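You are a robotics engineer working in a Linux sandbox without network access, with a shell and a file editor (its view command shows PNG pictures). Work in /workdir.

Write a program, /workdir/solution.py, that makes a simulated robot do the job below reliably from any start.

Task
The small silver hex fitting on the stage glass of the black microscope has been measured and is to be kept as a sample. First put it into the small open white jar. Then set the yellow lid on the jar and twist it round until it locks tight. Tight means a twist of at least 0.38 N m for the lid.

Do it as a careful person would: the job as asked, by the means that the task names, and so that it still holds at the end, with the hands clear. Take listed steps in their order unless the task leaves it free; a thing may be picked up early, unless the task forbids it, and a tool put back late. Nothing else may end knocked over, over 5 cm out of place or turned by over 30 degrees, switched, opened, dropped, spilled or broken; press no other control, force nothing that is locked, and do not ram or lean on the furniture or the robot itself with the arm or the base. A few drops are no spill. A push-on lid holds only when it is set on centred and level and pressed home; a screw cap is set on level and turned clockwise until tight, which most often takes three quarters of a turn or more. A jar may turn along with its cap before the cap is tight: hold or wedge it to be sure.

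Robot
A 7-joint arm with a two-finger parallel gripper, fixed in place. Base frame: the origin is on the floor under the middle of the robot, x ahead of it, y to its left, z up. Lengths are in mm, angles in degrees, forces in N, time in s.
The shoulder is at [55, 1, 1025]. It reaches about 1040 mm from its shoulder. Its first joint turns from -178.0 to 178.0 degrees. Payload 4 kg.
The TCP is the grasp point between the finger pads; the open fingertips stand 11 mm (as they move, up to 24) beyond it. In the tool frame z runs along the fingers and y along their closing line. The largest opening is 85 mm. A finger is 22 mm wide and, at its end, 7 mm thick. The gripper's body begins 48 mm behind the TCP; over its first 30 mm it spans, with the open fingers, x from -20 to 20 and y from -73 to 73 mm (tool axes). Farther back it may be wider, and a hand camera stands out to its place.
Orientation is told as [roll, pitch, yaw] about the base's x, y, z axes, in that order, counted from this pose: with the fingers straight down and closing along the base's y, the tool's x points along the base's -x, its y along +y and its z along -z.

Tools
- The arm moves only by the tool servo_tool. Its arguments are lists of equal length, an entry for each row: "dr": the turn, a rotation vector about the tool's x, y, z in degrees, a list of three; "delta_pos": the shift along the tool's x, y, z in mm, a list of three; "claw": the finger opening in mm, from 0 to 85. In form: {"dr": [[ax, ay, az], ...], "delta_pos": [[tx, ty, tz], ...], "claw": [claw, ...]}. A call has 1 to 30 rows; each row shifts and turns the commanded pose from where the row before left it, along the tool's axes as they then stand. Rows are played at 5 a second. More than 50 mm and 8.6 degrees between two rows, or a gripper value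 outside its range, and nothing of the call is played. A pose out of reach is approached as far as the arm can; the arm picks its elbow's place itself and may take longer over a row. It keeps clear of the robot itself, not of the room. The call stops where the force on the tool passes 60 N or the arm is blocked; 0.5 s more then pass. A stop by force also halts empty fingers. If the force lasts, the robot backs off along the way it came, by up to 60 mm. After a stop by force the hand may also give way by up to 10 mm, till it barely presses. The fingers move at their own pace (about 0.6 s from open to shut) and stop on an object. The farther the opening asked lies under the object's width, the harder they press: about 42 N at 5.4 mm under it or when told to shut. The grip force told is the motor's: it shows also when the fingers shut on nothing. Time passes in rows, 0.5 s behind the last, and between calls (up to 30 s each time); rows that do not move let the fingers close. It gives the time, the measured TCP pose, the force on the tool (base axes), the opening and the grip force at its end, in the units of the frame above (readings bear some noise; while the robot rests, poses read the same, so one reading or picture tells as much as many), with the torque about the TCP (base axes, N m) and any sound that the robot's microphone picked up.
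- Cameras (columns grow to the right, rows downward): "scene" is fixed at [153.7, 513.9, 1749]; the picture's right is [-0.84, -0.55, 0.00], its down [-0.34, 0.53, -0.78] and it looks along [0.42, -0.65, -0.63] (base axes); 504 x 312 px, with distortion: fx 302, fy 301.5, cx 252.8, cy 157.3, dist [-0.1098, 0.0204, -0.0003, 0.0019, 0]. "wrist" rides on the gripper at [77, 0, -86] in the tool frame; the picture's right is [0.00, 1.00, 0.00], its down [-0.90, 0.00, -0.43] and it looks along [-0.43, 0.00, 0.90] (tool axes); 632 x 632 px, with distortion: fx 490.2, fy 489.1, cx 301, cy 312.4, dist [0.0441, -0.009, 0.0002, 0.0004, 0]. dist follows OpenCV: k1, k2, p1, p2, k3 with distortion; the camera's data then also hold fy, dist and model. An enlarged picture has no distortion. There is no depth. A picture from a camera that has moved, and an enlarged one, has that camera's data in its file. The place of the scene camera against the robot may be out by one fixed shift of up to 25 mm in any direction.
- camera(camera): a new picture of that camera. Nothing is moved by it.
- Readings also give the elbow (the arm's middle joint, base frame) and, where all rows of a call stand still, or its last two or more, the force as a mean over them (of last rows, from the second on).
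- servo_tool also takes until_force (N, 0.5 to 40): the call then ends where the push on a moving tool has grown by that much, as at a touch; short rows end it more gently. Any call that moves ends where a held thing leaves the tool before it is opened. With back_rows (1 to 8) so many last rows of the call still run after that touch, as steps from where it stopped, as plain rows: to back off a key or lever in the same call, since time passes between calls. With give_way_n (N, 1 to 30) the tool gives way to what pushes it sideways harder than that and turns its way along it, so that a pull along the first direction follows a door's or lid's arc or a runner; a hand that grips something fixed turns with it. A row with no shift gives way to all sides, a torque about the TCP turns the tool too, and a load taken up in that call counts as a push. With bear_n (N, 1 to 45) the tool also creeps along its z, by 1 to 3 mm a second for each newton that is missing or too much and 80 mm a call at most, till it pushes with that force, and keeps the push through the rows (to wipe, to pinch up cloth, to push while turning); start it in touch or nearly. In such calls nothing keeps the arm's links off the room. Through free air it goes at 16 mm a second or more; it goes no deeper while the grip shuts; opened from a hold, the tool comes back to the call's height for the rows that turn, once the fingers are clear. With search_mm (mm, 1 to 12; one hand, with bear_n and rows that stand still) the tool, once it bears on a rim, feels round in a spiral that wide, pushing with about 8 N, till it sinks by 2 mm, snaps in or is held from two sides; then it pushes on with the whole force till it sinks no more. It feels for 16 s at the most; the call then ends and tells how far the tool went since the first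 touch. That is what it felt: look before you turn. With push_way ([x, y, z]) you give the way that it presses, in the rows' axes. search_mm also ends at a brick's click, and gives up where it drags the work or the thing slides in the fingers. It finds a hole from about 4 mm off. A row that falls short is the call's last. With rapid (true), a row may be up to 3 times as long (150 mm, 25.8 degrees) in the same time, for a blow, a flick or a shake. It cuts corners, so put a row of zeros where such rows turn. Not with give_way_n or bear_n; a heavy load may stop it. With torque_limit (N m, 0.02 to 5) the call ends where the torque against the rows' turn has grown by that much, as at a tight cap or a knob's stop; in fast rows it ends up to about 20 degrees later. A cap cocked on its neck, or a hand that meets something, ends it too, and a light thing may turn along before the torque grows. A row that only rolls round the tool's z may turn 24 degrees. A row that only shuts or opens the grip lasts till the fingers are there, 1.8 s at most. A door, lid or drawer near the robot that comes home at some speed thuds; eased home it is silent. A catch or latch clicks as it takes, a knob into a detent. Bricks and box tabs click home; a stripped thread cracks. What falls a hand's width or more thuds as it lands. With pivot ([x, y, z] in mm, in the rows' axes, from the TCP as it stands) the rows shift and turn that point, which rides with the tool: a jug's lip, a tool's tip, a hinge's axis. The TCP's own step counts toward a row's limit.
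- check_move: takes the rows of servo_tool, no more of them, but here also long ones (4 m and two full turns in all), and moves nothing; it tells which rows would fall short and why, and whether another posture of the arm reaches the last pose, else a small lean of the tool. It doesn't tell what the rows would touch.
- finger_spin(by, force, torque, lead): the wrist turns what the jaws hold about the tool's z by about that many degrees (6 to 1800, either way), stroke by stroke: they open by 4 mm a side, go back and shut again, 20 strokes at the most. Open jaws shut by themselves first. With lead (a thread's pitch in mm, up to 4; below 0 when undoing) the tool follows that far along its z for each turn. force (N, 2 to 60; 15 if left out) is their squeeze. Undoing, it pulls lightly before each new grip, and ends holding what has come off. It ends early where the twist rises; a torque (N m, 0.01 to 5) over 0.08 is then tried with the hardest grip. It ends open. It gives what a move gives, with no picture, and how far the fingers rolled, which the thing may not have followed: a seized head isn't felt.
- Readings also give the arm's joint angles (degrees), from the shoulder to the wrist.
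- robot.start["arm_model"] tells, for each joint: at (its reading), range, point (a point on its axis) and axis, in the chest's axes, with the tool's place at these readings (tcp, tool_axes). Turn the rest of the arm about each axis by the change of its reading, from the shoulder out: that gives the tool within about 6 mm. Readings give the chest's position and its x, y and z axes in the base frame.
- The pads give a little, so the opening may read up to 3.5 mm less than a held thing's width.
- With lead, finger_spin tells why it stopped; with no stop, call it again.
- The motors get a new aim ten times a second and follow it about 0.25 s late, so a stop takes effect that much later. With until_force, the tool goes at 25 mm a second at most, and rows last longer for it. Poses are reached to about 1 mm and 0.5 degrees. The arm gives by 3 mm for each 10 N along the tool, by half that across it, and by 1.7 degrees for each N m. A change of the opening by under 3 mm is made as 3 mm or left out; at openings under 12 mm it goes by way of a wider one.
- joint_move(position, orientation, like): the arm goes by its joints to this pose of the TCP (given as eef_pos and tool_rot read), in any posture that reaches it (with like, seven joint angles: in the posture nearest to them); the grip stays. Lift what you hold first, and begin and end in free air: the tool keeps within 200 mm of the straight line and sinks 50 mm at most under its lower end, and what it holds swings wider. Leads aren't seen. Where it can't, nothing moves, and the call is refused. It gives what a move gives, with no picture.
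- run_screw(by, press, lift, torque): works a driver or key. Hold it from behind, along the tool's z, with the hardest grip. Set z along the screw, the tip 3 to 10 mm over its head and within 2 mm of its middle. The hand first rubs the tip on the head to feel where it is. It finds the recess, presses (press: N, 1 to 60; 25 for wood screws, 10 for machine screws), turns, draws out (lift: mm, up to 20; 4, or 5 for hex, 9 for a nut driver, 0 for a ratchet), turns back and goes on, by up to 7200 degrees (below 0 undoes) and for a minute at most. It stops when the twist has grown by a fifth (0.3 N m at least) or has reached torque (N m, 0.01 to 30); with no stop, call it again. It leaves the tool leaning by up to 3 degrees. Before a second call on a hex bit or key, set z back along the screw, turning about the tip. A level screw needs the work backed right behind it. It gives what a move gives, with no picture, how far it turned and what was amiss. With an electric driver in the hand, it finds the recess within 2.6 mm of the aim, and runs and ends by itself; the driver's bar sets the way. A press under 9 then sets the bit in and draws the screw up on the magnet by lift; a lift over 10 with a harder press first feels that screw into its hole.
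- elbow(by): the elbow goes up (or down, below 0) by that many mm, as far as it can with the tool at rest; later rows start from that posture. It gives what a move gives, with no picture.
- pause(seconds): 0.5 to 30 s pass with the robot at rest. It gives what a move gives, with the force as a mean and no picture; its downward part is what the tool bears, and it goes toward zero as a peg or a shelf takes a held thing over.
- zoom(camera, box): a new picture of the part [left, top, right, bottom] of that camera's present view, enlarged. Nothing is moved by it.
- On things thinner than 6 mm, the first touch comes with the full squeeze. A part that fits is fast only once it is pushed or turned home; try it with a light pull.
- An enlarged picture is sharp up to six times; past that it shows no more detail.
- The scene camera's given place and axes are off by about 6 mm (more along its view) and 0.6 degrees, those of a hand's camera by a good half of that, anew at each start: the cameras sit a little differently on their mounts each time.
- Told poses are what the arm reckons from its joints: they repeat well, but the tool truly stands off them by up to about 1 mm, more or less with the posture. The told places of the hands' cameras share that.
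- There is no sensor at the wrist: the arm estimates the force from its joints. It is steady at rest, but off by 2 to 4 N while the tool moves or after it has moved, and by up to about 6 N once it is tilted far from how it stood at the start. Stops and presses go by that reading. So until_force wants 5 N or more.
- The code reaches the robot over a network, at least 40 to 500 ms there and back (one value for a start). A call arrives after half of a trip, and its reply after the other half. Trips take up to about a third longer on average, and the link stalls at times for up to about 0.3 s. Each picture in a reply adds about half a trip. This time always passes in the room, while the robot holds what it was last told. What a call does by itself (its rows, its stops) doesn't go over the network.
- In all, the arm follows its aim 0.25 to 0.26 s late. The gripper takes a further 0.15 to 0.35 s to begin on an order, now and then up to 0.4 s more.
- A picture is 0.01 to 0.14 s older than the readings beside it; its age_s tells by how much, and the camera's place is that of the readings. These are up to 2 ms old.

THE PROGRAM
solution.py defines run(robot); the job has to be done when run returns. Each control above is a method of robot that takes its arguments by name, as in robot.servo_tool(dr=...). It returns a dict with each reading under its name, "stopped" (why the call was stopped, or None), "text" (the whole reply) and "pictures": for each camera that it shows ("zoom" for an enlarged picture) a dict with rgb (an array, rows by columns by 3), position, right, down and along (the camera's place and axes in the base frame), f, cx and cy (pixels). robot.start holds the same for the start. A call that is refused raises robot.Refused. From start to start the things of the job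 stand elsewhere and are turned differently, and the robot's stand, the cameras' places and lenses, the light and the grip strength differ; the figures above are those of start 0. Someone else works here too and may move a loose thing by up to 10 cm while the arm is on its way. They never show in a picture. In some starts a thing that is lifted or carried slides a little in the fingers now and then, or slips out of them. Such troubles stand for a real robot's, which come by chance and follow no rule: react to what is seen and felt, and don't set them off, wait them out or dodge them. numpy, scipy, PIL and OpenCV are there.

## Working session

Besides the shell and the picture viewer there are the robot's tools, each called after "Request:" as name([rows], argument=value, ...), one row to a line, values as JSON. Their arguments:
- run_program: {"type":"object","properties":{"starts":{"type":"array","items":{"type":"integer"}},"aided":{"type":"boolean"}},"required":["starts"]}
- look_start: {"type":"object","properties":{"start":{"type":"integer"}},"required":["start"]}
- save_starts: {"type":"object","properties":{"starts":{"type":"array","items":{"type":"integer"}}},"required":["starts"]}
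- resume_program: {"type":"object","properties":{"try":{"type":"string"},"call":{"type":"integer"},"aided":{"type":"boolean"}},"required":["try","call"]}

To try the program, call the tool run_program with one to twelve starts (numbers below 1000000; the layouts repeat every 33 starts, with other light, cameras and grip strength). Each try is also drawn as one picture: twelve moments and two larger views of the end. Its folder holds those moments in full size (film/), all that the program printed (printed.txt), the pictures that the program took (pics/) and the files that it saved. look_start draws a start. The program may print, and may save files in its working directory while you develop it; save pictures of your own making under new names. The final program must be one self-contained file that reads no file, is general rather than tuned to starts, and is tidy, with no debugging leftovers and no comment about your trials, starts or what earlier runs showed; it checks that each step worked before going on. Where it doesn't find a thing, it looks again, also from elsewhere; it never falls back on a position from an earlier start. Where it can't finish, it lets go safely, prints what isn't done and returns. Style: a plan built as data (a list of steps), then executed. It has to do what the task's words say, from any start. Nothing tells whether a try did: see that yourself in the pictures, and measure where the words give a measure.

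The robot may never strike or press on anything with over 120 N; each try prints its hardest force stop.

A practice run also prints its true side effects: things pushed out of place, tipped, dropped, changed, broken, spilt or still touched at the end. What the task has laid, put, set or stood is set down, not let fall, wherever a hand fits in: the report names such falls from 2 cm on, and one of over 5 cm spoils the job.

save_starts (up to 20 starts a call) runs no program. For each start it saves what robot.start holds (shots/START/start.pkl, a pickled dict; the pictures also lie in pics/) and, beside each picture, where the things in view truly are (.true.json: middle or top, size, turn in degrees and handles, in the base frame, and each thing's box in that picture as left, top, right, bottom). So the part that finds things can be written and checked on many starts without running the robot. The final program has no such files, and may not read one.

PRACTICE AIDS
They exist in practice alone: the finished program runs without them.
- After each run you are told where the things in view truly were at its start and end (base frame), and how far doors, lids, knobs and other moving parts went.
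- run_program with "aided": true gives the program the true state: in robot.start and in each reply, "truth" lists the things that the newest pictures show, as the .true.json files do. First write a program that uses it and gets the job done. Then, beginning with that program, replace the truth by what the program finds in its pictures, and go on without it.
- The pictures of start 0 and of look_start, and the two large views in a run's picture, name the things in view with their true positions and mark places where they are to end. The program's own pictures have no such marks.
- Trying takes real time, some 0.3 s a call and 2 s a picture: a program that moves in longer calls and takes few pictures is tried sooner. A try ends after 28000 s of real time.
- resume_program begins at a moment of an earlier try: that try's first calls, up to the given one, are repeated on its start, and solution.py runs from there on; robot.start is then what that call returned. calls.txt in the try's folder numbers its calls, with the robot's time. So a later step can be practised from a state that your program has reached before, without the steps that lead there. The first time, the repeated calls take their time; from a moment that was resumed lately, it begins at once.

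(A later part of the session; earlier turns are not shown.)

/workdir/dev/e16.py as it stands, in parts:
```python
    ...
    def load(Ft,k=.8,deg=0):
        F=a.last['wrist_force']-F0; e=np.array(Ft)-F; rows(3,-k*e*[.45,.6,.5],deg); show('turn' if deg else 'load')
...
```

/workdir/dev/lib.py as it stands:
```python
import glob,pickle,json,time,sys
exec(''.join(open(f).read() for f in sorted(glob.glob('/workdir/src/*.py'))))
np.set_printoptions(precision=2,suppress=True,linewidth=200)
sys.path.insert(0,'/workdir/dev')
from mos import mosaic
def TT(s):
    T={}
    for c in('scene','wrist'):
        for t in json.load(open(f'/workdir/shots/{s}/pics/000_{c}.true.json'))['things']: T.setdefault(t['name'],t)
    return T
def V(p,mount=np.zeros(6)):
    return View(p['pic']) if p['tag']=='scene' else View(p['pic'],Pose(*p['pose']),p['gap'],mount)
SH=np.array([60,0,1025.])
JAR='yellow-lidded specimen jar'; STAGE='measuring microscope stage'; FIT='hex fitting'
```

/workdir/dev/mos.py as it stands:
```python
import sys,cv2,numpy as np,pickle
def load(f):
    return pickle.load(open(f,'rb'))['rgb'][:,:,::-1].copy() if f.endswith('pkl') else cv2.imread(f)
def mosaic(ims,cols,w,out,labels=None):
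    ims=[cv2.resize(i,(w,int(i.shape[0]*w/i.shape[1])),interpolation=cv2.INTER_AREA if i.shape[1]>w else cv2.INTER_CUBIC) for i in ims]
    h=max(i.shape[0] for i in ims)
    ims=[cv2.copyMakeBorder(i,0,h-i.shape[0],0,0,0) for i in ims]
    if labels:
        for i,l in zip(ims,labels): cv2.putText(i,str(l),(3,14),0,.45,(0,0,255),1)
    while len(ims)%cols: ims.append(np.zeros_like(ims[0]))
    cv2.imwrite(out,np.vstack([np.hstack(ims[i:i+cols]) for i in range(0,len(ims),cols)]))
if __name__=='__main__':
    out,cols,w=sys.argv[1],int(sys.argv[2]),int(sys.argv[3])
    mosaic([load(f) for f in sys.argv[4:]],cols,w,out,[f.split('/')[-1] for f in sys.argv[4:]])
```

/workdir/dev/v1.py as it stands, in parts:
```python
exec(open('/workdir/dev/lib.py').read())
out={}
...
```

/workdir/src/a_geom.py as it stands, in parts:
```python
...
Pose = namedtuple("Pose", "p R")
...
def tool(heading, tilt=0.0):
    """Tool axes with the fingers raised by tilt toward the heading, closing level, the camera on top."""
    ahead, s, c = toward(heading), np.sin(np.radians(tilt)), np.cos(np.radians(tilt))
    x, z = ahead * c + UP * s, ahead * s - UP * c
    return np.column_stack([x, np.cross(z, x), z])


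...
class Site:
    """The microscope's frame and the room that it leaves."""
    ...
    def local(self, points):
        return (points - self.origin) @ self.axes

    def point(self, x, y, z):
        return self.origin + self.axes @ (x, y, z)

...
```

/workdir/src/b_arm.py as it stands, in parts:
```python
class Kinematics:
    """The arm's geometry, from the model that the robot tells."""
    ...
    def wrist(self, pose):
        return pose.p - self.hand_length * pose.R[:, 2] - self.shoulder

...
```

View /workdir/start0/pics/000_scene.png

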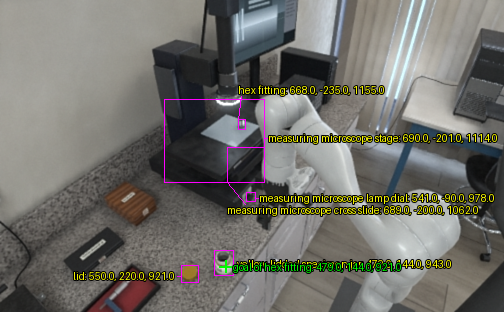

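```bash
cd /workdir && ls runs/022_start0 runs/022_start0/* | head -60; cat runs/022_start0/log.txt 2>/dev/null | head -80; cat runs/022_start0/printed.txt | head -80; cat tab.py
```

```text
runs/022_start0/calls.txt
runs/022_start0/film.png
runs/022_start0/log.txt
runs/022_start0/printed.txt
runs/022_start0/solution.py
runs/022_start0/w0.pkl

runs/022_start0:
calls.txt
film
film.png
log.txt
pics
printed.txt
solution.py
w0.pkl

runs/022_start0/film:
00_73s.png
01_77s.png
02_83s.png
03_91s.png
04_102s.png
05_107s.png
06_111s.png
07_112s.png
08_116s.png
09_119s.png
10_126s.png
11_128s.png

runs/022_start0/pics:
079_scene.json
079_scene.png
081_scene.json
081_scene.png
091_wrist.json
091_wrist.png
092_scene.json
092_scene.png
106_scene.json
106_scene.png
108_scene.json
108_scene.png
110_scene.json
110_scene.png
112_scene.json
112_scene.png
114_scene.json
114_scene.png
116_scene.json
116_scene.png
118_scene.json
118_scene.png
120_scene.json
120_scene.png
129_scene.json
129_scene.png
#   jar [473.0, 155.0, 943.0] 112.0 0 lid [473.0, 156.0, 968.0] 121.0 rel 9.0
t: 78.6 | eef_pos: [472.5, 155.5, 982.2] | tool_rot: [-0.4, -0.7, 49.9] | wrist_force: [0.0, 0.2, 0.4] | mean force: [0.03, 0.17, 0.55] | ft_torque: [-0.14, -0.06, -0.07] | finger_gap: 62.1 | finger_force: 0.0 | joint angles: [42.5, 22.0, 31.2, 93.9, -12.4, 66.6, -138.5] | elbow: [183.0, 103.9, 1414.0] | joints allow a turn about the tool's z of: [80.0, -360.0] | chest position: [-0.0, 0.0, 1024.8] | chest axes: [[1.0, 0.0, 0.0], [0.0, 1.0, 0.0], [0.0, 0.0, 1.0]]
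t: 82.8 | eef_pos: [470.8, 156.8, 1052.4] | tool_rot: [0.4, -0.4, -179.5] | wrist_force: [-0.4, -0.3, 0.0] | ft_torque: [0.0, -0.12, -0.14] | finger_gap: 62.1 | finger_force: 0.0 | joint angles: [24.0, 18.6, 4.5, 82.8, -1.2, 79.3, -19.0] | elbow: [184.9, 50.0, 1424.0] | joints allow a turn about the tool's z of: [170.0, -250.0] | chest position: [-0.0, 0.0, 1024.8] | chest axes: [[1.0, 0.0, 0.0], [0.0, 1.0, 0.0], [0.0, 0.0, 1.0]]
t: 84.7 | eef_pos: [473.3, 155.8, 1060.2] | tool_rot: [0.3, -0.3, 134.6] | wrist_force: [0.0, -0.9, 1.5] | ft_torque: [0.01, -0.03, -0.12] | finger_gap: 62.1 | finger_force: 0.0 | joint angles: [29.2, 18.5, 12.6, 81.7, -4.1, 80.6, -62.0] | elbow: [180.1, 61.0, 1423.0] | joints allow a turn about the tool's z of: [120.0, -290.0] | chest position: [-0.0, 0.0, 1024.8] | chest axes: [[1.0, 0.0, 0.0], [0.0, 1.0, 0.0], [0.0, 0.0, 1.0]]
t: 87.3 | eef_pos: [434.5, 202.3, 991.6] | tool_rot: [-1.3, 70.3, 129.2] | wrist_force: [1.1, -0.1, -1.4] | ft_torque: [-0.31, 0.14, -0.18] | finger_gap: 62.1 | finger_force: 0.1 | joint angles: [79.6, 41.2, 20.3, 103.0, 51.0, 79.2, -140.4] | elbow: [115.8, 272.8, 1340.0] | joints allow a turn about the tool's z of: [80.0, -330.0] | chest position: [-0.0, 0.1, 1024.8] | chest axes: [[1.0, 0.0, 0.0], [0.0, 1.0, -0.0001], [0.0, 0.0001, 1.0]]
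t: 88.4 | eef_pos: [463.6, 165.6, 975.5] | tool_rot: [0.2, 69.7, 130.0] | wrist_force: [0.6, 0.2, -0.7] | ft_torque: [-0.29, 0.23, -0.29] | finger_gap: 62.1 | finger_force: 0.0 | joint angles: [75.3, 41.6, 21.8, 106.8, 54.2, 72.9, -141.7] | elbow: [136.9, 269.9, 1338.0] | joints allow a turn about the tool's z of: [140.0, -330.0] | chest position: [-0.0, 0.0, 1024.8] | chest axes: [[1.0, 0.0, 0.0], [0.0, 1.0, 0.0], [0.0, 0.0, 1.0]]
t: 89.2 | eef_pos: [464.4, 166.3, 975.5] | tool_rot: [0.1, 69.7, 129.9] | wrist_force: [1.2, 0.1, 0.0] | ft_torque: [-0.15, 0.33, -0.37] | finger_gap: 62.1 | finger_force: 0.1 | joint angles: [75.2, 41.6, 21.8, 106.7, 54.2, 72.8, -141.6] | elbow: [136.9, 269.9, 1338.0] | joints allow a turn about the tool's z of: [140.0, -330.0] | chest position: [-0.0, 0.0, 1024.8] | chest axes: [[1.0, 0.0, 0.0], [0.0, 1.0, 0.0], [0.0, 0.0, 1.0]]
t: 91.0 | eef_pos: [464.4, 166.2, 975.5] | tool_rot: [0.2, 70.0, 130.1] | wrist_force: [1.0, -1.2, 0.3] | mean force: [1.1, -0.9, 0.32] | ft_torque: [-0.11, 0.25, -0.19] | finger_gap: 47.1 | finger_force: 42.4 | joint angles: [75.3, 41.8, 21.9, 106.7, 54.3, 73.0, -141.8] | elbow: [136.8, 271.8, 1337.0] | joints allow a turn about the tool's z of: [140.0, -330.0] | chest position: [-0.0, 0.0, 1024.8] | chest axes: [[1.0, 0.0, 0.0], [0.0, 1.0, 0.0], [0.0, 0.0, 1.0]]
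#   jar [474.0, 156.0, 943.0] 113.0 0 lid [474.0, 156.0, 968.0] 121.0 rel 8.0
# g [464.54368117 166.07784835 975.28828201]
t: 92.0 | eef_pos: [464.2, 166.3, 984.4] | tool_rot: [0.1, 69.9, 130.0] | wrist_force: [0.8, -0.4, -2.4] | ft_torque: [-0.15, 0.27, -0.31] | finger_gap: 47.1 | finger_force: 41.3 | joint angles: [75.4, 40.7, 22.0, 106.4, 54.3, 73.7, -140.7] | elbow: [135.1, 266.0, 1342.1] | joints allow a turn about the tool's z of: [150.0, -330.0] | chest position: [-0.0, 0.0, 1024.8] | chest axes: [[1.0, 0.0, 0.0], [0.0, 1.0, 0.0], [0.0, 0.0, 1.0]]
t: 94.0 | eef_pos: [632.5, 54.9, 986.1] | tool_rot: [0.5, 70.0, 130.5] | wrist_force: [1.0, 0.1, -1.5] | ft_torque: [-0.19, 0.15, -0.21] | finger_gap: 47.1 | finger_force: 41.6 | joint angles: [54.3, 44.2, 29.1, 100.7, 68.2, 55.1, -133.9] | elbow: [238.0, 236.1, 1323.9] | joints allow a turn about the tool's z of: [150.0, -310.0] | chest position: [-0.0, 0.0, 1024.8] | chest axes: [[1.0, -0.0001, 0.0], [0.0001, 1.0, 0.0], [0.0, 0.0, 1.0]]
t: 94.7 | eef_pos: [630.7, 26.1, 976.9] | tool_rot: [0.6, 70.1, 130.7] | wrist_force: [0.3, -0.2, -2.6] | ft_torque: [-0.1, 0.11, -0.13] | finger_gap: 47.1 | finger_force: 41.3 | joint angles: [53.0, 44.2, 30.8, 104.7, 72.1, 51.3, -138.1] | elbow: [243.1, 231.9, 1324.1] | joints allow a turn about the tool's z of: [150.0, -310.0] | chest position: [-0.0, 0.0, 1024.8] | chest axes: [[1.0, 0.0, 0.0], [0.0, 1.0, 0.0], [0.0, 0.0, 1.0]]
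t: 95.5 | eef_pos: [632.9, 24.5, 977.9] | tool_rot: [-0.9, 70.1, 129.2] | wrist_force: [0.4, -0.9, -1.7] | ft_torque: [0.01, 0.24, -0.11] | finger_gap: 47.1 | finger_force: 41.8 | joint angles: [52.7, 44.2, 30.9, 104.6, 72.3, 51.0, -138.5] | elbow: [243.9, 231.0, 1323.9] | joints allow a turn about the tool's z of: [150.0, -310.0] | chest position: [-0.0, 0.0, 1024.8] | chest axes: [[1.0, 0.0, 0.0], [0.0, 1.0, 0.0], [0.0, 0.0, 1.0]]
t: 96.6 | eef_pos: [632.8, 24.6, 977.9] | tool_rot: [-0.9, 70.1, 129.2] | wrist_force: [0.4, -0.9, -1.7] | mean force: [0.4, -0.93, -1.71] | ft_torque: [0.01, 0.23, -0.12] | finger_gap: 47.1 | finger_force: 41.2 | joint angles: [52.8, 44.2, 30.9, 104.6, 72.3, 51.1, -138.5] | elbow: [243.9, 231.0, 1323.9] | joints allow a turn about the tool's z of: [150.0, -310.0] | chest position: [-0.0, 0.0, 1024.8] | chest axes: [[1.0, 0.0, 0.0], [0.0, 1.0, 0.0], [0.0, 0.0, 1.0]]
# tare [ 0.4  -0.93 -1.71]
t: 99.4 | eef_pos: [631.7, 15.9, 976.3] | tool_rot: [-1.2, 69.8, 129.2] | wrist_force: [0.2, 0.4, -0.9] | ft_torque: [-0.02, 0.34, -0.08] | finger_gap: 47.1 | finger_force: 41.5 | joint angles: [52.3, 43.7, 31.5, 106.0, 73.9, 49.6, -139.8] | elbow: [243.9, 228.2, 1327.2] | joints allow a turn about the tool's z of: [150.0, -310.0] | chest position: [-0.0, 0.0, 1024.8] | chest axes: [[1.0, 0.0, 0.0], [0.0, 1.0, 0.0], [0.0, 0.0, 1.0]] | stopped in row 11: the force on the tool changed by as much as was asked; the commanded pose now lies on the row's line, as far along as the tool got
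# wall [640.15631883   5.82215165 969.01171799] [0.2, 0.4, -0.9]
t: 100.9 | eef_pos: [631.6, 15.7, 975.4] | tool_rot: [-0.1, 69.9, 130.1] | wrist_force: [1.2, 7.4, 5.2] | mean force: [1.02, 7.3, 5.14] | ft_torque: [-0.13, 0.31, -0.19] | finger_gap: 47.1 | finger_force: 42.0 | joint angles: [52.3, 44.0, 31.4, 105.9, 73.7, 49.8, -139.5] | elbow: [245.1, 229.1, 1325.0] | joints allow a turn about the tool's z of: [150.0, -320.0] | chest position: [-0.1, 0.2, 1024.8] | chest axes: [[1.0, 0.0, 0.0001], [0.0, 1.0, -0.0002], [-0.0001, 0.0002, 1.0]]
# load [640.1   5.7 968.1] [-0.1, 69.9, 130.1] F [0.8 8.3 6.9] T [-0.13, 0.31, -0.19] 47.1 None
t: 102.5 | eef_pos: [631.3, 15.6, 975.2] | tool_rot: [-0.8, 70.3, 129.9] | wrist_force: [1.9, 14.2, 15.6] | mean force: [1.83, 14.14, 15.5] | ft_torque: [-0.27, 0.29, -0.11] | finger_gap: 47.1 | finger_force: 41.3 | joint angles: [52.6, 44.1, 31.7, 106.6, 74.8, 49.4, -140.9] | elbow: [244.2, 230.0, 1325.2] | joints allow a turn about the tool's z of: [150.0, -320.0] | chest position: [-0.3, 0.4, 1024.8] | chest axes: [[1.0, 0.0, 0.0003], [0.0, 1.0, -0.0004], [-0.0003, 0.0004, 1.0]]
# load [639.9   5.6 968. ] [-0.8, 70.3, 129.9] F [ 1.5 15.1 17.3] T [-0.27, 0.29, -0.11] 47.1 None
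t: 104.1 | eef_pos: [630.9, 15.8, 975.0] | tool_rot: [-1.4, 70.6, 130.1] | wrist_force: [3.3, 25.2, 27.7] | mean force: [3.6, 24.97, 27.78] | ft_torque: [-0.45, 0.26, -0.14] | finger_gap: 47.1 | finger_force: 41.7 | joint angles: [52.9, 44.1, 32.1, 107.5, 76.3, 48.8, -142.5] | elbow: [243.3, 231.9, 1324.9] | joints allow a turn about the tool's z of: [30.0, -320.0] | chest position: [-0.6, 0.9, 1024.8] | chest axes: [[1.0, 0.0, 0.0005], [0.0, 1.0, -0.0008], [-0.0005, 0.0008, 1.0]]
# load [639.7   5.9 967.9] [-1.4, 70.6, 130.1] F [ 2.9 26.1 29.4] T [-0.45, 0.26, -0.14] 47.1 None
t: 105.6 | eef_pos: [630.5, 15.8, 975.0] | tool_rot: [-1.6, 70.8, 130.3] | wrist_force: [6.6, 29.1, 31.7] | mean force: [6.62, 29.1, 31.79] | ft_torque: [-0.56, 0.28, -0.04] | finger_gap: 47.1 | finger_force: 41.1 | joint angles: [53.1, 44.0, 32.4, 108.1, 77.3, 48.4, -143.4] | elbow: [241.9, 232.0, 1325.0] | joints allow a turn about the tool's z of: [30.0, -320.0] | chest position: [-0.5, 1.0, 1024.8] | chest axes: [[1.0, 0.0, 0.0005], [0.0, 1.0, -0.0009], [-0.0005, 0.0009, 1.0]]
# load [639.4   6.  967.9] [-1.6, 70.8, 130.3] F [ 6.2 30.  33.4] T [-0.56, 0.28, -0.04] 47.1 None
t: 107.2 | eef_pos: [630.2, 15.8, 975.0] | tool_rot: [-1.7, 70.8, 130.5] | wrist_force: [8.6, 30.8, 31.8] | mean force: [8.62, 30.83, 31.77] | ft_torque: [-0.57, 0.27, -0.01] | finger_gap: 47.1 | finger_force: 41.6 | joint angles: [53.2, 43.9, 32.5, 108.5, 77.8, 48.2, -143.9] | elbow: [241.0, 231.9, 1325.0] | joints allow a turn about the tool's z of: [30.0, -320.0] | chest position: [-0.5, 1.1, 1024.8] | chest axes: [[1.0, 0.0, 0.0004], [0.0, 1.0, -0.0009], [-0.0004, 0.0009, 1.0]]
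# load [639.1   6.  967.9] [-1.7, 70.8, 130.5] F [ 8.2 31.7 33.5] T [-0.57, 0.27, -0.01] 47.1 None
#   jar [641.0, 6.0, 943.0] 115.0 1 lid [640.0, 6.0, 968.0] 124.0 rel 9.0
t: 108.9 | eef_pos: [631.1, 15.3, 975.1] | tool_rot: [-3.8, 70.8, 124.2] | wrist_force: [14.5, 30.1, 32.1] | mean force: [14.62, 29.85, 31.86] | ft_torque: [-0.37, 0.08, 0.1] | finger_gap: 47.1 | finger_force: 41.6 | joint angles: [52.2, 45.3, 31.3, 104.2, 71.5, 51.7, -140.1] | elbow: [250.0, 234.0, 1318.0] | joints allow a turn about the tool's z of: [150.0, -320.0] | chest position: [-0.4, 1.0, 1024.8] | chest axes: [[1.0, 0.0, 0.0003], [0.0, 1.0, -0.0009], [-0.0003, 0.0009, 1.0]]
# turn [639.3   4.9 968. ] [-3.8, 70.8, 124.2] F [14.1 31.  33.8] T [-0.37, 0.08, 0.1] 47.1 None
#   jar [641.0, 5.0, 943.0] 112.0 1 lid [640.0, 5.0, 968.0] 119.0 rel 7.0
t: 110.5 | eef_pos: [631.3, 14.9, 975.4] | tool_rot: [-7.5, 70.3, 115.8] | wrist_force: [9.8, 30.6, 34.2] | mean force: [11.04, 30.63, 34.48] | ft_torque: [-0.03, -0.21, 0.4] | finger_gap: 47.1 | finger_force: 42.6 | joint angles: [50.9, 46.7, 30.2, 99.3, 65.3, 55.9, -136.9] | elbow: [258.9, 236.0, 1311.1] | joints allow a turn about the tool's z of: [140.0, -320.0] | chest position: [-0.5, 1.0, 1024.8] | chest axes: [[1.0, 0.0, 0.0005], [0.0, 1.0, -0.0009], [-0.0005, 0.0009, 1.0]]
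# turn [638.7   4.  968.2] [-7.5, 70.3, 115.8] F [ 9.4 31.5 35.9] T [-0.03, -0.21, 0.4] 47.1 None
#   jar [640.0, 5.0, 943.0] 109.0 3 lid [640.0, 4.0, 968.0] 115.0 rel 6.0
t: 112.2 | eef_pos: [632.5, 15.3, 975.2] | tool_rot: [-6.9, 70.4, 112.0] | wrist_force: [12.8, 32.0, 31.0] | mean force: [13.23, 31.89, 30.77] | ft_torque: [0.02, -0.32, 0.44] | finger_gap: 47.1 | finger_force: 41.8 | joint angles: [49.6, 48.4, 29.1, 94.3, 60.4, 60.4, -133.3] | elbow: [270.1, 236.9, 1301.9] | joints allow a turn about the tool's z of: [140.0, -310.0] | chest position: [-0.4, 1.1, 1024.8] | chest axes: [[1.0, 0.0, 0.0003], [0.0, 1.0, -0.001], [-0.0003, 0.001, 1.0]]
# turn [639.1   3.8 968. ] [-6.9, 70.4, 112.0] F [12.4 32.9 32.7] T [0.02, -0.32, 0.44] 47.1 None
#   jar [640.0, 5.0, 943.0] 106.0 3 lid [640.0, 4.0, 968.0] 111.0 rel 5.0
t: 113.9 | eef_pos: [632.9, 15.8, 975.0] | tool_rot: [-7.4, 70.8, 106.7] | wrist_force: [13.0, 34.4, 34.3] | mean force: [13.36, 34.24, 34.21] | ft_torque: [-0.03, -0.07, 0.57] | finger_gap: 47.1 | finger_force: 42.3 | joint angles: [48.3, 50.8, 28.6, 88.6, 55.7, 65.6, -130.6] | elbow: [283.0, 241.0, 1288.0] | joints allow a turn about the tool's z of: [130.0, -310.0] | chest position: [-0.4, 1.1, 1024.8] | chest axes: [[1.0, 0.0, 0.0003], [0.0, 1.0, -0.001], [-0.0003, 0.001, 1.0]]
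# turn [638.5   3.8 967.9] [-7.4, 70.8, 106.7] F [12.6 35.3 36. ] T [-0.03, -0.07, 0.57] 47.1 None
#   jar [640.0, 5.0, 943.0] 105.0 3 lid [639.0, 4.0, 968.0] 106.0 rel 1.0
t: 115.5 | eef_pos: [633.7, 16.1, 974.5] | tool_rot: [-5.8, 70.9, 103.2] | wrist_force: [12.9, 33.7, 30.4] | mean force: [13.38, 33.5, 30.57] | ft_torque: [-0.24, -0.07, 0.64] | finger_gap: 46.7 | finger_force: 41.7 | joint angles: [46.6, 53.4, 28.0, 82.2, 51.4, 71.3, -127.3] | elbow: [298.1, 242.1, 1273.0] | joints allow a turn about the tool's z of: [120.0, -310.0] | chest position: [-0.4, 1.1, 1024.8] | chest axes: [[1.0, 0.0, 0.0003], [0.0, 1.0, -0.001], [-0.0003, 0.001, 1.0]]
# turn [638.2   3.6 967.4] [-5.8, 70.9, 103.2] F [12.5 34.6 32.1] T [-0.24, -0.07, 0.64] 46.7 None
#   jar [639.0, 5.0, 943.0] 103.0 3 lid [639.0, 4.0, 968.0] 102.0 rel -1.0
t: 117.2 | eef_pos: [634.8, 14.4, 973.1] | tool_rot: [-4.7, 70.9, 99.0] | wrist_force: [13.3, 33.5, 31.1] | mean force: [13.87, 33.8, 31.36] | ft_torque: [-0.36, 0.21, 0.22] | finger_gap: 46.7 | finger_force: 40.8 | joint angles: [44.5, 56.1, 27.7, 75.5, 47.5, 77.1, -124.5] | elbow: [314.4, 241.9, 1257.1] | joints allow a turn about the tool's z of: [120.0, -310.0] | chest position: [-0.4, 1.1, 1024.8] | chest axes: [[1.0, 0.0, 0.0003], [0.0, 1.0, -0.001], [-0.0003, 0.001, 1.0]]
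# turn [638.1   1.5 966. ] [-4.7, 70.9, 99.0] F [12.9 34.4 32.8] T [-0.36, 0.21, 0.22] 46.7 None
#   jar [638.0, 5.0, 943.0] 103.0 4 lid [638.0, 4.0, 969.0] 101.0 rel -2.0
t: 118.9 | eef_pos: [635.2, 13.1, 971.9] | tool_rot: [-5.1, 71.4, 93.3] | wrist_force: [14.7, 32.8, 28.4] | mean force: [14.83, 32.88, 28.47] | ft_torque: [-0.56, 0.29, 0.2] | finger_gap: 46.7 | finger_force: 39.3 | joint angles: [42.6, 59.3, 27.9, 68.5, 44.3, 83.1, -122.5] | elbow: [331.8, 241.1, 1237.1] | joints allow a turn about the tool's z of: [110.0, -310.0] | chest position: [-0.3, 1.1, 1024.8] | chest axes: [[1.0, 0.0, 0.0002], [0.0, 1.0, -0.001], [-0.0002, 0.001, 1.0]]
# turn [ 6.373e+02 -1.000e-01  9.650e+02] [-5.1, 71.4, 93.3] F [14.3 33.7 30.1] T [-0.56, 0.29, 0.2] 46.7 None
#   jar [638.0, 5.0, 944.0] 101.0 4 lid [637.0, 4.0, 969.0] 99.0 rel -2.0
t: 120.5 | eef_pos: [636.0, 13.6, 972.1] | tool_rot: [-1.6, 71.0, 94.7] | wrist_force: [6.5, 10.5, 7.2] | mean force: [6.62, 10.89, 7.36] | ft_torque: [-0.11, 0.15, -0.05] | finger_gap: 46.7 | finger_force: 39.6 | joint angles: [41.5, 60.4, 27.7, 65.2, 42.8, 85.9, -120.3] | elbow: [339.0, 239.1, 1229.9] | joints allow a turn about the tool's z of: [110.0, -310.0] | chest position: [-0.1, 0.5, 1024.8] | chest axes: [[1.0, 0.0, 0.0], [0.0, 1.0, -0.0003], [0.0, 0.0003, 1.0]]
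# load [6.375e+02 4.000e-01 9.650e+02] [-1.6, 71.0, 94.7] F [ 6.1 11.4  8.9] T [-0.11, 0.15, -0.05] 46.7 None
t: 122.1 | eef_pos: [636.7, 13.7, 972.5] | tool_rot: [0.5, 71.0, 95.7] | wrist_force: [1.4, 4.6, 1.3] | mean force: [1.47, 4.5, 1.12] | ft_torque: [-0.05, 0.33, -0.39] | finger_gap: 46.7 | finger_force: 39.8 | joint angles: [40.9, 61.1, 27.6, 63.2, 42.2, 87.5, -119.0] | elbow: [343.0, 237.9, 1224.9] | joints allow a turn about the tool's z of: [110.0, -310.0] | chest position: [0.2, 0.2, 1024.8] | chest axes: [[1.0, 0.0, 0.0], [0.0, 1.0, -0.0002], [0.0, 0.0002, 1.0]]
# load [6.379e+02 5.000e-01 9.654e+02] [0.5, 71.0, 95.7] F [1.  5.5 3. ] T [-0.05, 0.33, -0.39] 46.7 None
t: 122.9 | eef_pos: [635.5, 20.1, 979.7] | tool_rot: [0.8, 71.2, 95.8] | wrist_force: [2.2, -0.6, -0.8] | ft_torque: [-0.1, 0.41, -0.46] | finger_gap: 46.7 | finger_force: 39.4 | joint angles: [41.3, 61.1, 27.7, 61.9, 42.0, 89.1, -118.2] | elbow: [341.9, 240.1, 1225.8] | joints allow a turn about the tool's z of: [110.0, -300.0] | chest position: [0.2, 0.1, 1024.8] | chest axes: [[1.0, 0.0, 0.0], [0.0, 1.0, 0.0], [0.0, 0.0, 1.0]]
t: 124.4 | eef_pos: [631.7, 55.0, 986.3] | tool_rot: [-0.3, 70.0, 129.6] | wrist_force: [0.3, -0.6, -2.3] | ft_torque: [-0.22, 0.09, -0.04] | finger_gap: 46.7 | finger_force: 40.1 | joint angles: [55.0, 44.4, 30.2, 100.7, 67.4, 54.5, -133.8] | elbow: [234.9, 240.2, 1323.2] | joints allow a turn about the tool's z of: [150.0, -310.0] | chest position: [0.2, 0.1, 1024.8] | chest axes: [[1.0, 0.0, 0.0], [0.0, 1.0, 0.0], [0.0, 0.0, 1.0]]
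t: 126.2 | eef_pos: [463.6, 165.3, 985.3] | tool_rot: [-0.3, 69.9, 129.9] | wrist_force: [1.5, -0.8, -1.5] | ft_torque: [0.1, 0.34, -0.08] | finger_gap: 46.7 | finger_force: 38.9 | joint angles: [76.6, 40.6, 23.6, 107.0, 54.0, 72.7, -140.5] | elbow: [130.0, 266.8, 1343.0] | joints allow a turn about the tool's z of: [150.0, -330.0] | chest position: [0.2, 0.1, 1024.8] | chest axes: [[1.0, 0.0, 0.0], [0.0, 1.0, 0.0], [0.0, 0.0, 1.0]]
t: 127.0 | eef_pos: [465.0, 166.4, 974.7] | tool_rot: [-0.3, 69.9, 129.8] | wrist_force: [0.2, -0.1, -0.9] | ft_torque: [-0.03, 0.22, -0.05] | finger_gap: 46.7 | finger_force: 39.5 | joint angles: [76.3, 42.0, 23.5, 106.9, 53.9, 71.8, -141.5] | elbow: [132.9, 274.1, 1336.0] | joints allow a turn about the tool's z of: [140.0, -330.0] | chest position: [0.2, 0.1, 1024.8] | chest axes: [[1.0, 0.0, 0.0], [0.0, 1.0, 0.0], [0.0, 0.0, 1.0]]
t: 128.1 | eef_pos: [465.0, 166.3, 974.7] | tool_rot: [-0.3, 69.9, 129.8] | wrist_force: [0.0, -0.4, 0.0] | mean force: [0.03, -0.3, -0.39] | ft_torque: [-0.04, 0.18, -0.02] | finger_gap: 62.3 | finger_force: 0.0 | joint angles: [76.3, 42.0, 23.5, 106.9, 53.9, 71.9, -141.4] | elbow: [132.9, 274.1, 1336.0] | joints allow a turn about the tool's z of: [140.0, -330.0] | chest position: [0.2, 0.1, 1024.8] | chest axes: [[1.0, 0.0, 0.0], [0.0, 1.0, 0.0], [0.0, 0.0, 1.0]]
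#   jar [470.0, 161.0, 943.0] 133.0 0 lid [470.0, 161.0, 968.0] 131.0 rel -2.0
import pickle,json,numpy as np,cv2
ims=[]
for s in range(33):
    d=pickle.load(open(f'shots/{s}/start.pkl','rb'))
    T={}
    for c in('scene','wrist'):
        for t in json.load(open(f'shots/{s}/pics/000_{c}.true.json'))['things']: T.setdefault(t['name'],t)
    g=lambda n,k='centre':T.get(n,{}).get(k)
    ax=g('measuring microscope cross slide','axis')
    print(s,'eef',d['eef_pos'],'hex',g('hex fitting'),g('hex fitting','size'),g('hex fitting','yaw'),'jar',g('yellow-lidded specimen jar'),g('yellow-lidded specimen jar','size'),'lid',g('lid'),g('lid','size'),'stage',g('measuring microscope stage'),'ax',None if ax is None else round(np.degrees(np.arctan2(ax[1],ax[0]))),'cam',d['pictures']['scene']['position'], d['pictures']['scene']['f'],d['pictures']['scene']['rgb'].shape,d['pictures']['wrist']['f'], d['chest position'])
    im=d['pictures']['scene']['rgb'].copy()
    cv2.putText(im,str(s),(5,25),0,1,(255,0,0),2)
    ims.append(im)
for k in range(3):
    sub=ims[k*12:(k+1)*12]
    while len(sub)<12: sub.append(np.zeros_like(ims[0]))
    m=np.vstack([np.hstack(sub[i*3:i*3+3]) for i in range(4)])
    cv2.imwrite(f'pics/mos{k}.png',m[:,:,::-1])
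names=set()
for s in range(33):
    for c in('scene','wrist'):
        for t in json.load(open(f'shots/{s}/pics/000_{c}.true.json'))['things']: names.add(t['name'])
print(names)
```

```bash
cd /workdir && for f in e2 e3 e4 e5 e6 e7; do echo "## $f"; cat dev/$f.py; done; cat runs/011_start0/calls.txt | cut -c1-170 | head -80
```

```text
## e2
def run(robot):
    a=Arm(robot); st=robot.start
    S=np.array([690,-201,1140.])
    a.go([370,40,1250]); a.go(a.p,tool(90,0)); a.go(a.p,tool(0,0))
    a.go([480,-150,1270],tool(-10,75)); a.look('w1')
    a.go([500,-201,1200],tool(0,90)); a.look('w2'); a.look('s2','scene')
    a.go([540,-201,1230],tool(0,60)); a.look('w3')
    a.go([530,50,1230],tool(-45,75)); a.look('w4')
    a.go([620,120,1200],tool(-70,75)); a.look('w5')
    a.go([620,120,1100],tool(-60,50)); a.look('w6')
    a.go([560,140,1150],tool(0,25)); a.look('w7')
    a.go([479,144,1050],tool(0,0)); a.look('w8'); a.look('s8','scene')
    a.go([479,144,1000],tool(0,0)); a.look('w9')
## e3
def run(robot):
    import sys; sys.stdout=open('log.txt','w')
    a=Arm(robot); st=robot.start; k=Kin(st); sc=st['pictures']['scene']
    def jm(p1,R1,q0=np.array([5,0,0,90,0,60,0.])):
        q,e=k.ik(p1,R1,q0); print(q,e)
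        a.note(robot.joint_move(position=p1.tolist(),orientation=rpy_of(R1).tolist(),like=q.tolist()))
    jm(np.array([360,40,1150.]),tool(5,10))
    c=np.array([480,250,1300.]); view=unit(c-sc['position'])
    z=unit(np.cross([0,0,1],view)); z=unit(z+0.8*np.cross(z,view)*np.sign(-np.cross(z,view)[2]))
    x=np.cross(view,z); x=x*np.sign(x[2])
    def shot(n):
        u,v=project(sc,a.p-a.R[:,2]*110); p=a.robot.zoom(camera='scene',box=[int(u-100),int(v-70),int(u+100),int(v+70)])['pictures']['zoom']; p['p']=a.p; p['R']=a.R; a.keep(p,n)
    jm(c+z*110,frame(z,x)); shot('h1')
    a.grip(20,3); shot('h2'); a.grip(85,3)
    a.go(a.p,frame(z,-view)); shot('h3')
    a.grip(20,3); shot('h4')
    sys.stdout.flush()
## e4
def run(robot):
    import sys; sys.stdout=open('log.txt','w',buffering=1)
    a=Arm(robot); st=robot.start; k=Kin(st); sc=st['pictures']['scene']
    def jm(p1,R1,q0=np.array([5,0,0,90,0,60,0.])):
        p1=np.asarray(p1,float); q,e=k.ik(p1,R1,q0); print(q.round(),round(e))
        a.note(robot.joint_move(position=p1.tolist(),orientation=rpy_of(R1).tolist(),like=q.tolist()))
    def tr():
        r=robot.camera(camera='scene'); print([(t['name'][:3],t['centre'],t.get('yaw'),t.get('tilt'),t.get('foot_top_z'),t.get('now')) for t in r['truth'] if t['name'][:3] in('hex','yel','lid')]); return r
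    jm(np.array([360,40,1150.]),tool(5,10)); tr()
    jm([549,-203,1197],tool(-15,62)); r=tr()
    F=np.array(truth(r,'hex fitting')['centre'])+[0,0,10]; R=tool(-65,63); p=F-15*R[:,2]
    h=unit(R[:,2]*[1,1,0])
    a.go(p-110*h+[0,0,25],R); a.look('w1')
    a.claw=45; a.go(p-45*h+[0,0,5],R); a.look('w2')
    a.go(p,R,step=15,until_force=8); a.look('w3')
    a.grip(0); a.look('w4')
    a.go(a.p+[0,0,8],R); a.look('w5')
    a.go(a.p-h*60,R); a.go([620,100,1190],R); r=tr()
    J=np.array([479,144,972.]); R=tool(-40,63)
    jm(J+[0,0,25+25]-15*R[:,2],R,np.array([58,24,0,113,64,74,-136])); a.look('w6')
    a.go(J+[0,0,25+5]-15*R[:,2],R); a.look('w7'); tr()
    a.go(J+[0,0,14]-15*R[:,2],R,step=3,until_force=5); a.look('w8'); tr()
    a.grip(26); a.look('w9'); tr()
    a.go(a.p+[0,0,60]); a.look('w10')
    a.claw=65
    L=np.array([550,220,929.]); R=tool(20,0)
    jm(L+[0,0,100],R); a.look('w11')
    a.go([550,220,914+3+19],R,until_force=8); a.grip(0); a.look('w12')
    a.go(a.p+[0,0,90]); a.look('w13'); tr()
    a.go([479,144,1010],tool(120,0)); a.look('w14'); tr()
## e5
def run(robot):
    a,jm,tr=setup(robot); a.claw=0; print(robot.start.keys())
    J=np.array([479,144,972.]); R=tool(-65,63)
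    a.go([560,150,1150],R); a.go(J+[0,0,25+25]-15*R[:,2],R); a.look('w6')
    a.go(J+[0,0,25+5]-15*R[:,2],R); a.look('w7'); tr()
    a.go(J+[0,0,14]-15*R[:,2],R,step=3,until_force=5); a.look('w8'); tr()
    a.grip(26); a.look('w9'); tr()
    a.go(a.p+[0,0,100]); a.look('w10')
    a.claw=65; a.grip(65)
    L=np.array([550,220,929.]); R=tool(20,0)
    jm(L+[0,0,150],R,np.array([24,32,0,65,0,82,-4.])); a.look('w11')
    a.go([550,220,914+3+19],R,until_force=8); a.grip(0); a.look('w12')
    a.go(a.p+[0,0,90]); a.look('w13'); tr()
    a.go([479,144,1010],tool(120,0)); a.look('w14'); tr()
## e6
def run(robot):
    a,jm,tr=setup(robot); a.claw=0
    R=tool(170,0)
    a.go([469,156,1005],R); a.go([469,156,1003],R); tr()
    a.go([469,156,965],R,step=3,until_force=6); tr()
    for i in range(8):
        n=5
        r=a.note(robot.servo_tool(dr=[[0,0,7.5]]*n,delta_pos=[[0,0,0]]*n,claw=[0]*n,bear_n=30,torque_limit=0.6)); tr()
        if r['stopped']: break
    a.look('w1')
## e7
def run(robot):
    a,jm,tr=setup(robot); a.claw=0
    def turn(d,n,**kw): return a.note(robot.servo_tool(dr=[[0,0,d/n]]*n,delta_pos=[[0,0,0]]*n,claw=[0]*n,**kw))
    turn(0,4,bear_n=45)
    for i in range(9):
        turn(8,4,bear_n=45); a.note(robot.pause(seconds=1)); tr()
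    a.grip(60); a.note(robot.pause(seconds=1)); tr()
    a.look('w1')
1 8.3 s joint_move
2 8.4 s camera
3 12.6 s joint_move
4 12.6 s camera
5 16.3 s servo_tool
6 16.4 s camera
7 17.4 s servo_tool
8 17.5 s camera
9 20.0 s servo_tool
10 20.1 s camera
11 22.0 s servo_tool
12 22.0 s camera
13 22.9 s servo_tool
14 22.9 s camera
15 24.1 s servo_tool
16 26.8 s servo_tool
17 26.9 s camera
18 28.8 s servo_tool
19 30.2 s servo_tool
20 30.3 s camera
21 31.1 s servo_tool
22 31.1 s camera
23 31.3 s camera
24 32.6 s servo_tool
25 32.7 s camera
26 32.8 s camera
27 34.3 s servo_tool
28 34.4 s camera
29 34.5 s camera
30 35.7 s servo_tool
31 35.8 s camera
32 37.0 s servo_tool
33 44.5 s joint_move
34 44.5 s camera
35 50.9 s servo_tool
36 52.5 s servo_tool
37 52.6 s camera
38 53.8 s servo_tool
39 53.9 s camera
40 54.0 s camera
41 57.4 s servo_tool
42 57.5 s camera
43 57.6 s camera
44 59.6 s servo_tool
45 60.4 s servo_tool
46 60.4 s camera
47 62.7 s servo_tool
48 62.8 s camera
49 64.4 s servo_tool
50 64.4 s camera
51 66.0 s servo_tool
52 66.1 s camera
53 67.7 s servo_tool
54 67.8 s camera
55 69.4 s servo_tool
56 69.4 s camera
57 71.0 s servo_tool
58 71.1 s camera
59 72.7 s servo_tool
60 72.8 s camera
61 74.4 s servo_tool
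62 74.4 s camera
63 76.0 s servo_tool
64 76.1 s camera
65 76.2 s camera
```

```bash
cd /workdir && cat > dev/lay.py <<'E'
exec(open('/workdir/dev/lib.py').read())
S=pickle.load(open('/workdir/dev/sites.pkl','rb'))
print(type(S), list(S.items())[:2] if isinstance(S,dict) else S[:2])
print(json.dumps(TT(0),indent=0)[:2500].replace('\n',' '))
E
python dev/lay.py; cat dev/lp.py | head -70
```

```text
<class 'dict'> [(3, (array([ 594.93, -149.6 ,    0.  ]), np.float64(-0.33333333333334103))), (5, (array([ 726.93, -279.11,    0.  ]), np.float64(0.6666666666666714)))]
{ "hex fitting": { "name": "hex fitting", "centre": [ 668.0, -235.0, 1155.0 ], "size": [ 30.0, 26.0, 30.0 ], "yaw": 179.0, "tilt": 0, "foot_top_z": [ 1140.0, 1170.0 ], "box": [ 238, 119, 245, 129 ] }, "yellow-lidded specimen jar": { "name": "yellow-lidded specimen jar", "centre": [ 479.0, 144.0, 943.0 ], "size": [ 56.0, 56.0, 58.0 ], "yaw": 160.0, "tilt": 0, "foot_top_z": [ 914.0, 972.0 ], "box": [ 214, 250, 233, 275 ] }, "measuring microscope lamp dial": { "name": "measuring microscope lamp dial", "centre": [ 541.0, -90.0, 978.0 ], "handles": [ [ 534.0, -90.0, 978.0 ] ], "moves": "turns", "axis": [ 1.0, 0.0, 0.0 ], "pivot": [ 550.0, -90.0, 978.0 ], "now": 180.0, "shut_open": [ 0.0, 180.0 ], "box": [ 246, 192, 255, 201 ] }, "lid": { "name": "lid", "centre": [ 550.0, 220.0, 921.0 ], "size": [ 47.0, 47.0, 15.0 ], "yaw": -90.0, "tilt": 0, "foot_top_z": [ 914.0, 929.0 ], "box": [ 181, 265, 198, 282 ] }, "measuring microscope stage": { "name": "measuring microscope stage", "centre": [ 690.0, -201.0, 1114.0 ], "moves": "slides", "axis": [ 0.0, -1.0, 0.0 ], "now": 0.0, "shut_open": [ -20.0, 20.0 ], "box": [ 164, 99, 264, 182 ] }, "measuring microscope cross slide": { "name": "measuring microscope cross slide", "centre":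 [ 689.0, -200.0, 1062.0 ], "moves": "slides", "axis": [ 1.0, 0.0, 0.0 ], "now": 0.0, "shut_open": [ -20.0, 20.0 ], "box": [ 227, 147, 264, 182 ] } }
import numpy as np
from scipy.optimize import linprog
# wall at +x, z up, lid turned clockwise (about -z). forces on the jar
def solve(psi,G,Fmax,mu=.25,mp=.55,aw=33,theta=0):
    cols=[];tags=[]
    W=lambda p,f: np.r_[f,np.cross(p,f)]
    z=np.array([0,0,1.])
    t=np.radians(theta); up=np.array([np.sin(t),0,np.cos(t)]); nw=np.array([-np.cos(t),0,np.sin(t)])
    if theta==0:
        for a in np.radians(np.arange(0,360,15)):
            e=np.array([np.cos(a),np.sin(a),0]); cols.append(W(24*e,z+mu*np.cross(z,e))); tags.append('f')
        cols.append(W([28,0,aw],np.array([-1,mu,0]))); tags.append('w')
    else:
        cols.append(W([-25,0,0],up+[0,-mu,0])); tags.append('f')
        cols.append(W([27,0,2],nw+[0,mu,0])); tags.append('w')
    c=np.array([-np.sin(np.radians(psi)),np.cos(np.radians(psi)),0]); s=np.cross(c,z)
    for sg in (1,-1):
        for h in (48,61):
            for a in np.radians(np.arange(0,360,15)):
                cols.append(W(sg*23.5*c+h*z,-sg*c+mp*(np.cos(a)*s+np.sin(a)*z))); tags.append('p')
    A=np.array(cols).T; tags=np.array(tags); pad=(tags=='p')*1.
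    T=A[5]*(1-pad)
    dirs=np.random.RandomState(0).randn(1500,3); dirs/=np.linalg.norm(dirs,axis=1)[:,None]
    r=linprog(-T,A_ub=dirs@(A[:3]*pad),b_ub=np.full(len(dirs),Fmax),A_eq=np.vstack([A,pad]),b_eq=np.r_[np.zeros(6),2*G])
    x=r.x; return round(T@x/1000,3),(A[:3]*pad@x).round(0)
for G in (34,42,50):
    for F in (45,55):
        print(G,F,'tilt45',solve(0,G,F,theta=45))
        for psi in (-60,-45,-30,-15,0,15,30,45,60): print('    psi',psi,solve(psi,G,F))
```

```bash
cd /workdir && cat > dev/lay.py <<'E'
exec(open('/workdir/dev/lib.py').read())
S=pickle.load(open('/workdir/dev/sites.pkl','rb'))
print(sorted(S))
for s in range(33):
    T=TT(s); d=pickle.load(open(f'/workdir/shots/{s}/start.pkl','rb')); k=Kinematics(d)
    if s not in S: print(s,'no site',{n[:6]:t['centre'] for n,t in T.items()}); continue
    site=Site(*S[s]); L=lambda n: site.local(np.array(T[n]['centre']))[:2].round() if n in T else None
    out=[]
    for psi in (35,15):
        R=tool(site.yaw-90+psi,70); p=Pose(site.point(-60,206,970.5)-14*R[:,2],R); out.append(round(np.linalg.norm(k.wrist(p))))
    print(s,'yaw',round(site.yaw),'sh',site.local(k.shoulder)[:2].round(),'fit',L(FIT),'jar',L(JAR),'lid',L('lid'),'wedge',out,round(k.hand_length))
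E
python dev/lay.py; python - <<'E'
import pickle
d=pickle.load(open('/workdir/shots/0/start.pkl','rb')); print(d['arm_model'])
E
```

```text
[3, 5, 9, 12, 15, 16, 17, 19, 20, 21, 22, 25, 27, 30]
0 no site {'hex fi': [668.0, -235.0, 1155.0], 'yellow': [479.0, 144.0, 943.0], 'measur': [689.0, -200.0, 1062.0], 'lid': [550.0, 220.0, 921.0]}
1 no site {'hex fi': [609.0, 312.0, 1155.0], 'yellow': [350.0, 303.0, 943.0], 'measur': [629.0, 275.0, 1062.0]}
2 no site {'hex fi': [328.0, -718.0, 1155.0], 'yellow': [424.0, -482.0, 943.0]}
3 yaw 0 sh [-536.  147.] fit [ 34. -44.] jar [-122.  326.] lid [-230.  418.] wedge [435, 534] 310
4 no site {'hex fi': [743.0, -209.0, 1155.0], 'yellow': [738.0, 131.0, 943.0], 'measur': [591.0, -140.0, 978.0], 'lid': [550.0, 256.0, 921.0]}
5 yaw 1 sh [-664.  287.] fit [-20.  77.] jar [ 46. 313.] lid [-171.  537.] wedge [465, 569] 310
6 no site {'hex fi': [681.0, -208.0, 1155.0], 'yellow': [635.0, 289.0, 943.0], 'measur': [735.0, -200.0, 1423.0], 'fourth': [630.0, -310.0, 765.0]}
7 no site {'hex fi': [639.0, 37.0, 1155.0], 'yellow': [409.0, 467.0, 943.0], 'measur': [635.0, 50.0, 1423.0], 'lid': [495.0, 470.0, 921.0], 'third ': [530.0, 405.0, 766.0]}
8 no site {'hex fi': [710.0, -298.0, 1155.0], 'yellow': [691.0, 162.0, 943.0], 'lid': [500.0, 163.0, 921.0], 'measur': [524.0, -363.0, 1062.0], 'third ': [630.0, 55.0, 766.0]}
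9 yaw 0 sh [-624.  228.] fit [-51. -22.] jar [-163.  368.] lid [-185.  551.] wedge [454, 559] 309
10 no site {'hex fi': [686.0, -268.0, 1155.0], 'yellow': [660.0, 69.0, 943.0], 'lid': [566.0, 170.0, 921.0], 'measur': [689.0, -250.0, 1062.0]}
11 no site {'hex fi': [595.0, -196.0, 1155.0], 'yellow': [631.0, 239.0, 943.0], 'measur': [685.0, -250.0, 1423.0], 'lid': [450.0, 268.0, 921.0]}
12 yaw 0 sh [-637.  -73.] fit [  8. -51.] jar [-195.  206.] lid None wedge [666, 761] 310
13 no site {'hex fi': [693.0, -195.0, 1155.0], 'yellow': [531.0, 225.0, 943.0], 'lid': [627.0, 170.0, 921.0], 'measur': [739.0, -250.0, 1062.0], 'third ': [680.0, 105.0, 766.0], 'microm': [727.0, 370.0, 926.0]}
14 no site {'hex fi': [589.0, -322.0, 1155.0], 'yellow': [596.0, -83.0, 943.0], 'measur': [635.0, -350.0, 1423.0], 'lid': [400.0, 112.0, 921.0], 'instru': [750.0, 32.0, 944.0], 'microm': [500.0, 312.0, 926.0], 'outsid': [500.0, 307.0, 935.0]}
15 yaw 0 sh [-678.  240.] fit [-11.  36.] jar [-71. 283.] lid [-136.  408.] wedge [497, 602] 310
16 yaw -1 sh [-693.  245.] fit [26. 24.] jar [ 12. 217.] lid [-168.  421.] wedge [507, 612] 310
17 yaw -45 sh [-644.  277.] fit [38. 29.] jar [-68. 409.] lid [-243.  457.] wedge [450, 555] 310
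18 no site {'hex fi': [762.0, -266.0, 1155.0], 'yellow': [690.0, 118.0, 943.0], 'measur': [574.0, -313.0, 1062.0], 'lid': [550.0, 233.0, 921.0]}
19 yaw -44 sh [-792.  261.] fit [37.  1.] jar [-85. 215.] lid [-232.  430.] wedge [593, 698] 310
20 yaw 45 sh [-529.  507.] fit [-13.  41.] jar [ -8. 233.] lid [-171.  490.] wedge [304, 394] 310
21 yaw 46 sh [-542.  328.] fit [49.  4.] jar [-56. 328.] lid [-139.  436.] wedge [338, 442] 310
22 yaw 89 sh [-521.  400.] fit [-63. -38.] jar [ 52. 257.] lid None wedge [297, 399] 310
23 no site {'hex fi': [736.0, -191.0, 1155.0], 'yellow': [505.0, -47.0, 943.0], 'measur': [739.0, -250.0, 1062.0], 'lid': [550.0, 139.0, 921.0]}
24 no site {'hex fi': [676.0, -247.0, 1155.0], 'yellow': [528.0, 19.0, 943.0], 'measur': [639.0, -300.0, 1062.0], 'lid': [502.0, 120.0, 921.0], 'third ': [580.0, 55.0, 766.0]}
25 yaw -45 sh [-677.  338.] fit [59. -4.] jar [-105.  228.] lid [-169.  445.] wedge [461, 565] 310
26 no site {'hex fi': [724.0, -268.0, 1155.0], 'yellow': [506.0, -100.0, 943.0], 'measur': [735.0, -300.0, 1423.0], 'lid': [471.0, 120.0, 921.0], 'instru': [821.0, 40.0, 944.0], 'third ': [630.0, 55.0, 766.0]}
27 yaw 0 sh [-641.  266.] fit [-37. -37.] jar [-83. 395.] lid [-159.  436.] wedge [452, 557] 310
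28 no site {'hex fi': [703.0, -147.0, 1155.0], 'yellow': [631.0, 134.0, 943.0], 'measur': [739.0, -200.0, 1062.0], 'lid': [573.0, 220.0, 921.0]}
29 no site {'hex fi': [768.0, 40.0, 1155.0], 'yellow': [578.0, 225.0, 943.0], 'measur': [926.0, -158.0, 1124.0], 'lid': [332.0, 163.0, 921.0]}
30 yaw 0 sh [-628.  266.] fit [14.  3.] jar [-152.  231.] lid [-126.  432.] wedge [440, 545] 310
31 no site {'hex fi': [620.0, -166.0, 1155.0], 'yellow': [469.0, 227.0, 943.0], 'measur': [685.0, -200.0, 1423.0], 'fourth': [580.0, -310.0, 765.0], 'third ': [580.0, 155.0, 766.0]}
32 no site {'hex fi': [642.0, -228.0, 1155.0], 'yellow': [475.0, 354.0, 943.0], 'measur': [689.0, -250.0, 1062.0], 'lid': [500.0, 234.0, 921.0]}
{'at': [-102.27, -24.99, -73.51, 89.99, -24.16, 96.8, -152.68], 'range': [[-175.0, 175.0], [-126.0, 126.0], [-175.0, 175.0], [2.0, 145.0], [-175.0, 175.0], [-117.0, 117.0], [-175.0, 175.0]], 'point': [[60.0, 0.0, -128.4], [54.7, 1.1, 0.0], [67.4, 89.4, 190.7], [89.2, 181.2, 378.8], [276.1, 91.4, 401.2], [369.6, 43.4, 413.9], [370.1, 43.6, 246.5]], 'axis': [[0.0, 0.0, 1.0], [0.9772, -0.2125, 0.0], [-0.0898, -0.4129, -0.9064], [0.462, 0.7889, -0.4051], [-0.8823, 0.4551, -0.12], [0.4582, 0.8888, 0.0014], [-0.0021, -0.0005, 1.0]], 'slides': [False, False, False, False, False, False, False], 'tcp': [370.4, 43.7, 104.4], 'tool_axes': [[-1.0, -0.0009, -0.0021], [-0.0009, 1.0, 0.0005], [0.0021, 0.0005, -1.0]]}
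```

```bash
cd /workdir && ls runs/0{03,04,05,12,13,14,15,16}*/*.pkl 2>/dev/null | head -40; python dev/mos.py pics/m.png 3 520 runs/004_start0/w4.pkl runs/004_start0/w5.pkl runs/004_start0/w6.pkl runs/022_start0/w0.pkl runs/022_start0/film/07_112s.png runs/022_start0/film/04_102s.png
```

```text
runs/004_start0/z1.pkl
runs/004_start0/z2.pkl
runs/004_start0/z3.pkl
runs/005_start0/s2.pkl
runs/005_start0/s8.pkl
runs/005_start0/w1.pkl
runs/005_start0/w2.pkl
runs/005_start0/w3.pkl
runs/005_start0/w4.pkl
runs/005_start0/w5.pkl
runs/005_start0/w6.pkl
runs/005_start0/w7.pkl
runs/005_start0/w8.pkl
runs/005_start0/w9.pkl
runs/012_start0/w1.pkl
runs/016_start0/w1.pkl
runs/016_start0/w2.pkl
runs/016_start0/w3.pkl
runs/016_start0/w4.pklTraceback (most recent call last):
  File "/workdir/dev/mos.py", line 14, in <module>
    mosaic([load(f) for f in sys.argv[4:]],cols,w,out,[f.split('/')[-1] for f in sys.argv[4:]])
            ~~~~^^^
  File "/workdir/dev/mos.py", line 3, in load
    return pickle.load(open(f,'rb'))['rgb'][:,:,::-1].copy() if f.endswith('pkl') else cv2.imread(f)
                       ~~~~^^^^^^^^
FileNotFoundError: [Errno 2] No such file or directory: 'runs/004_start0/w4.pkl'
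```

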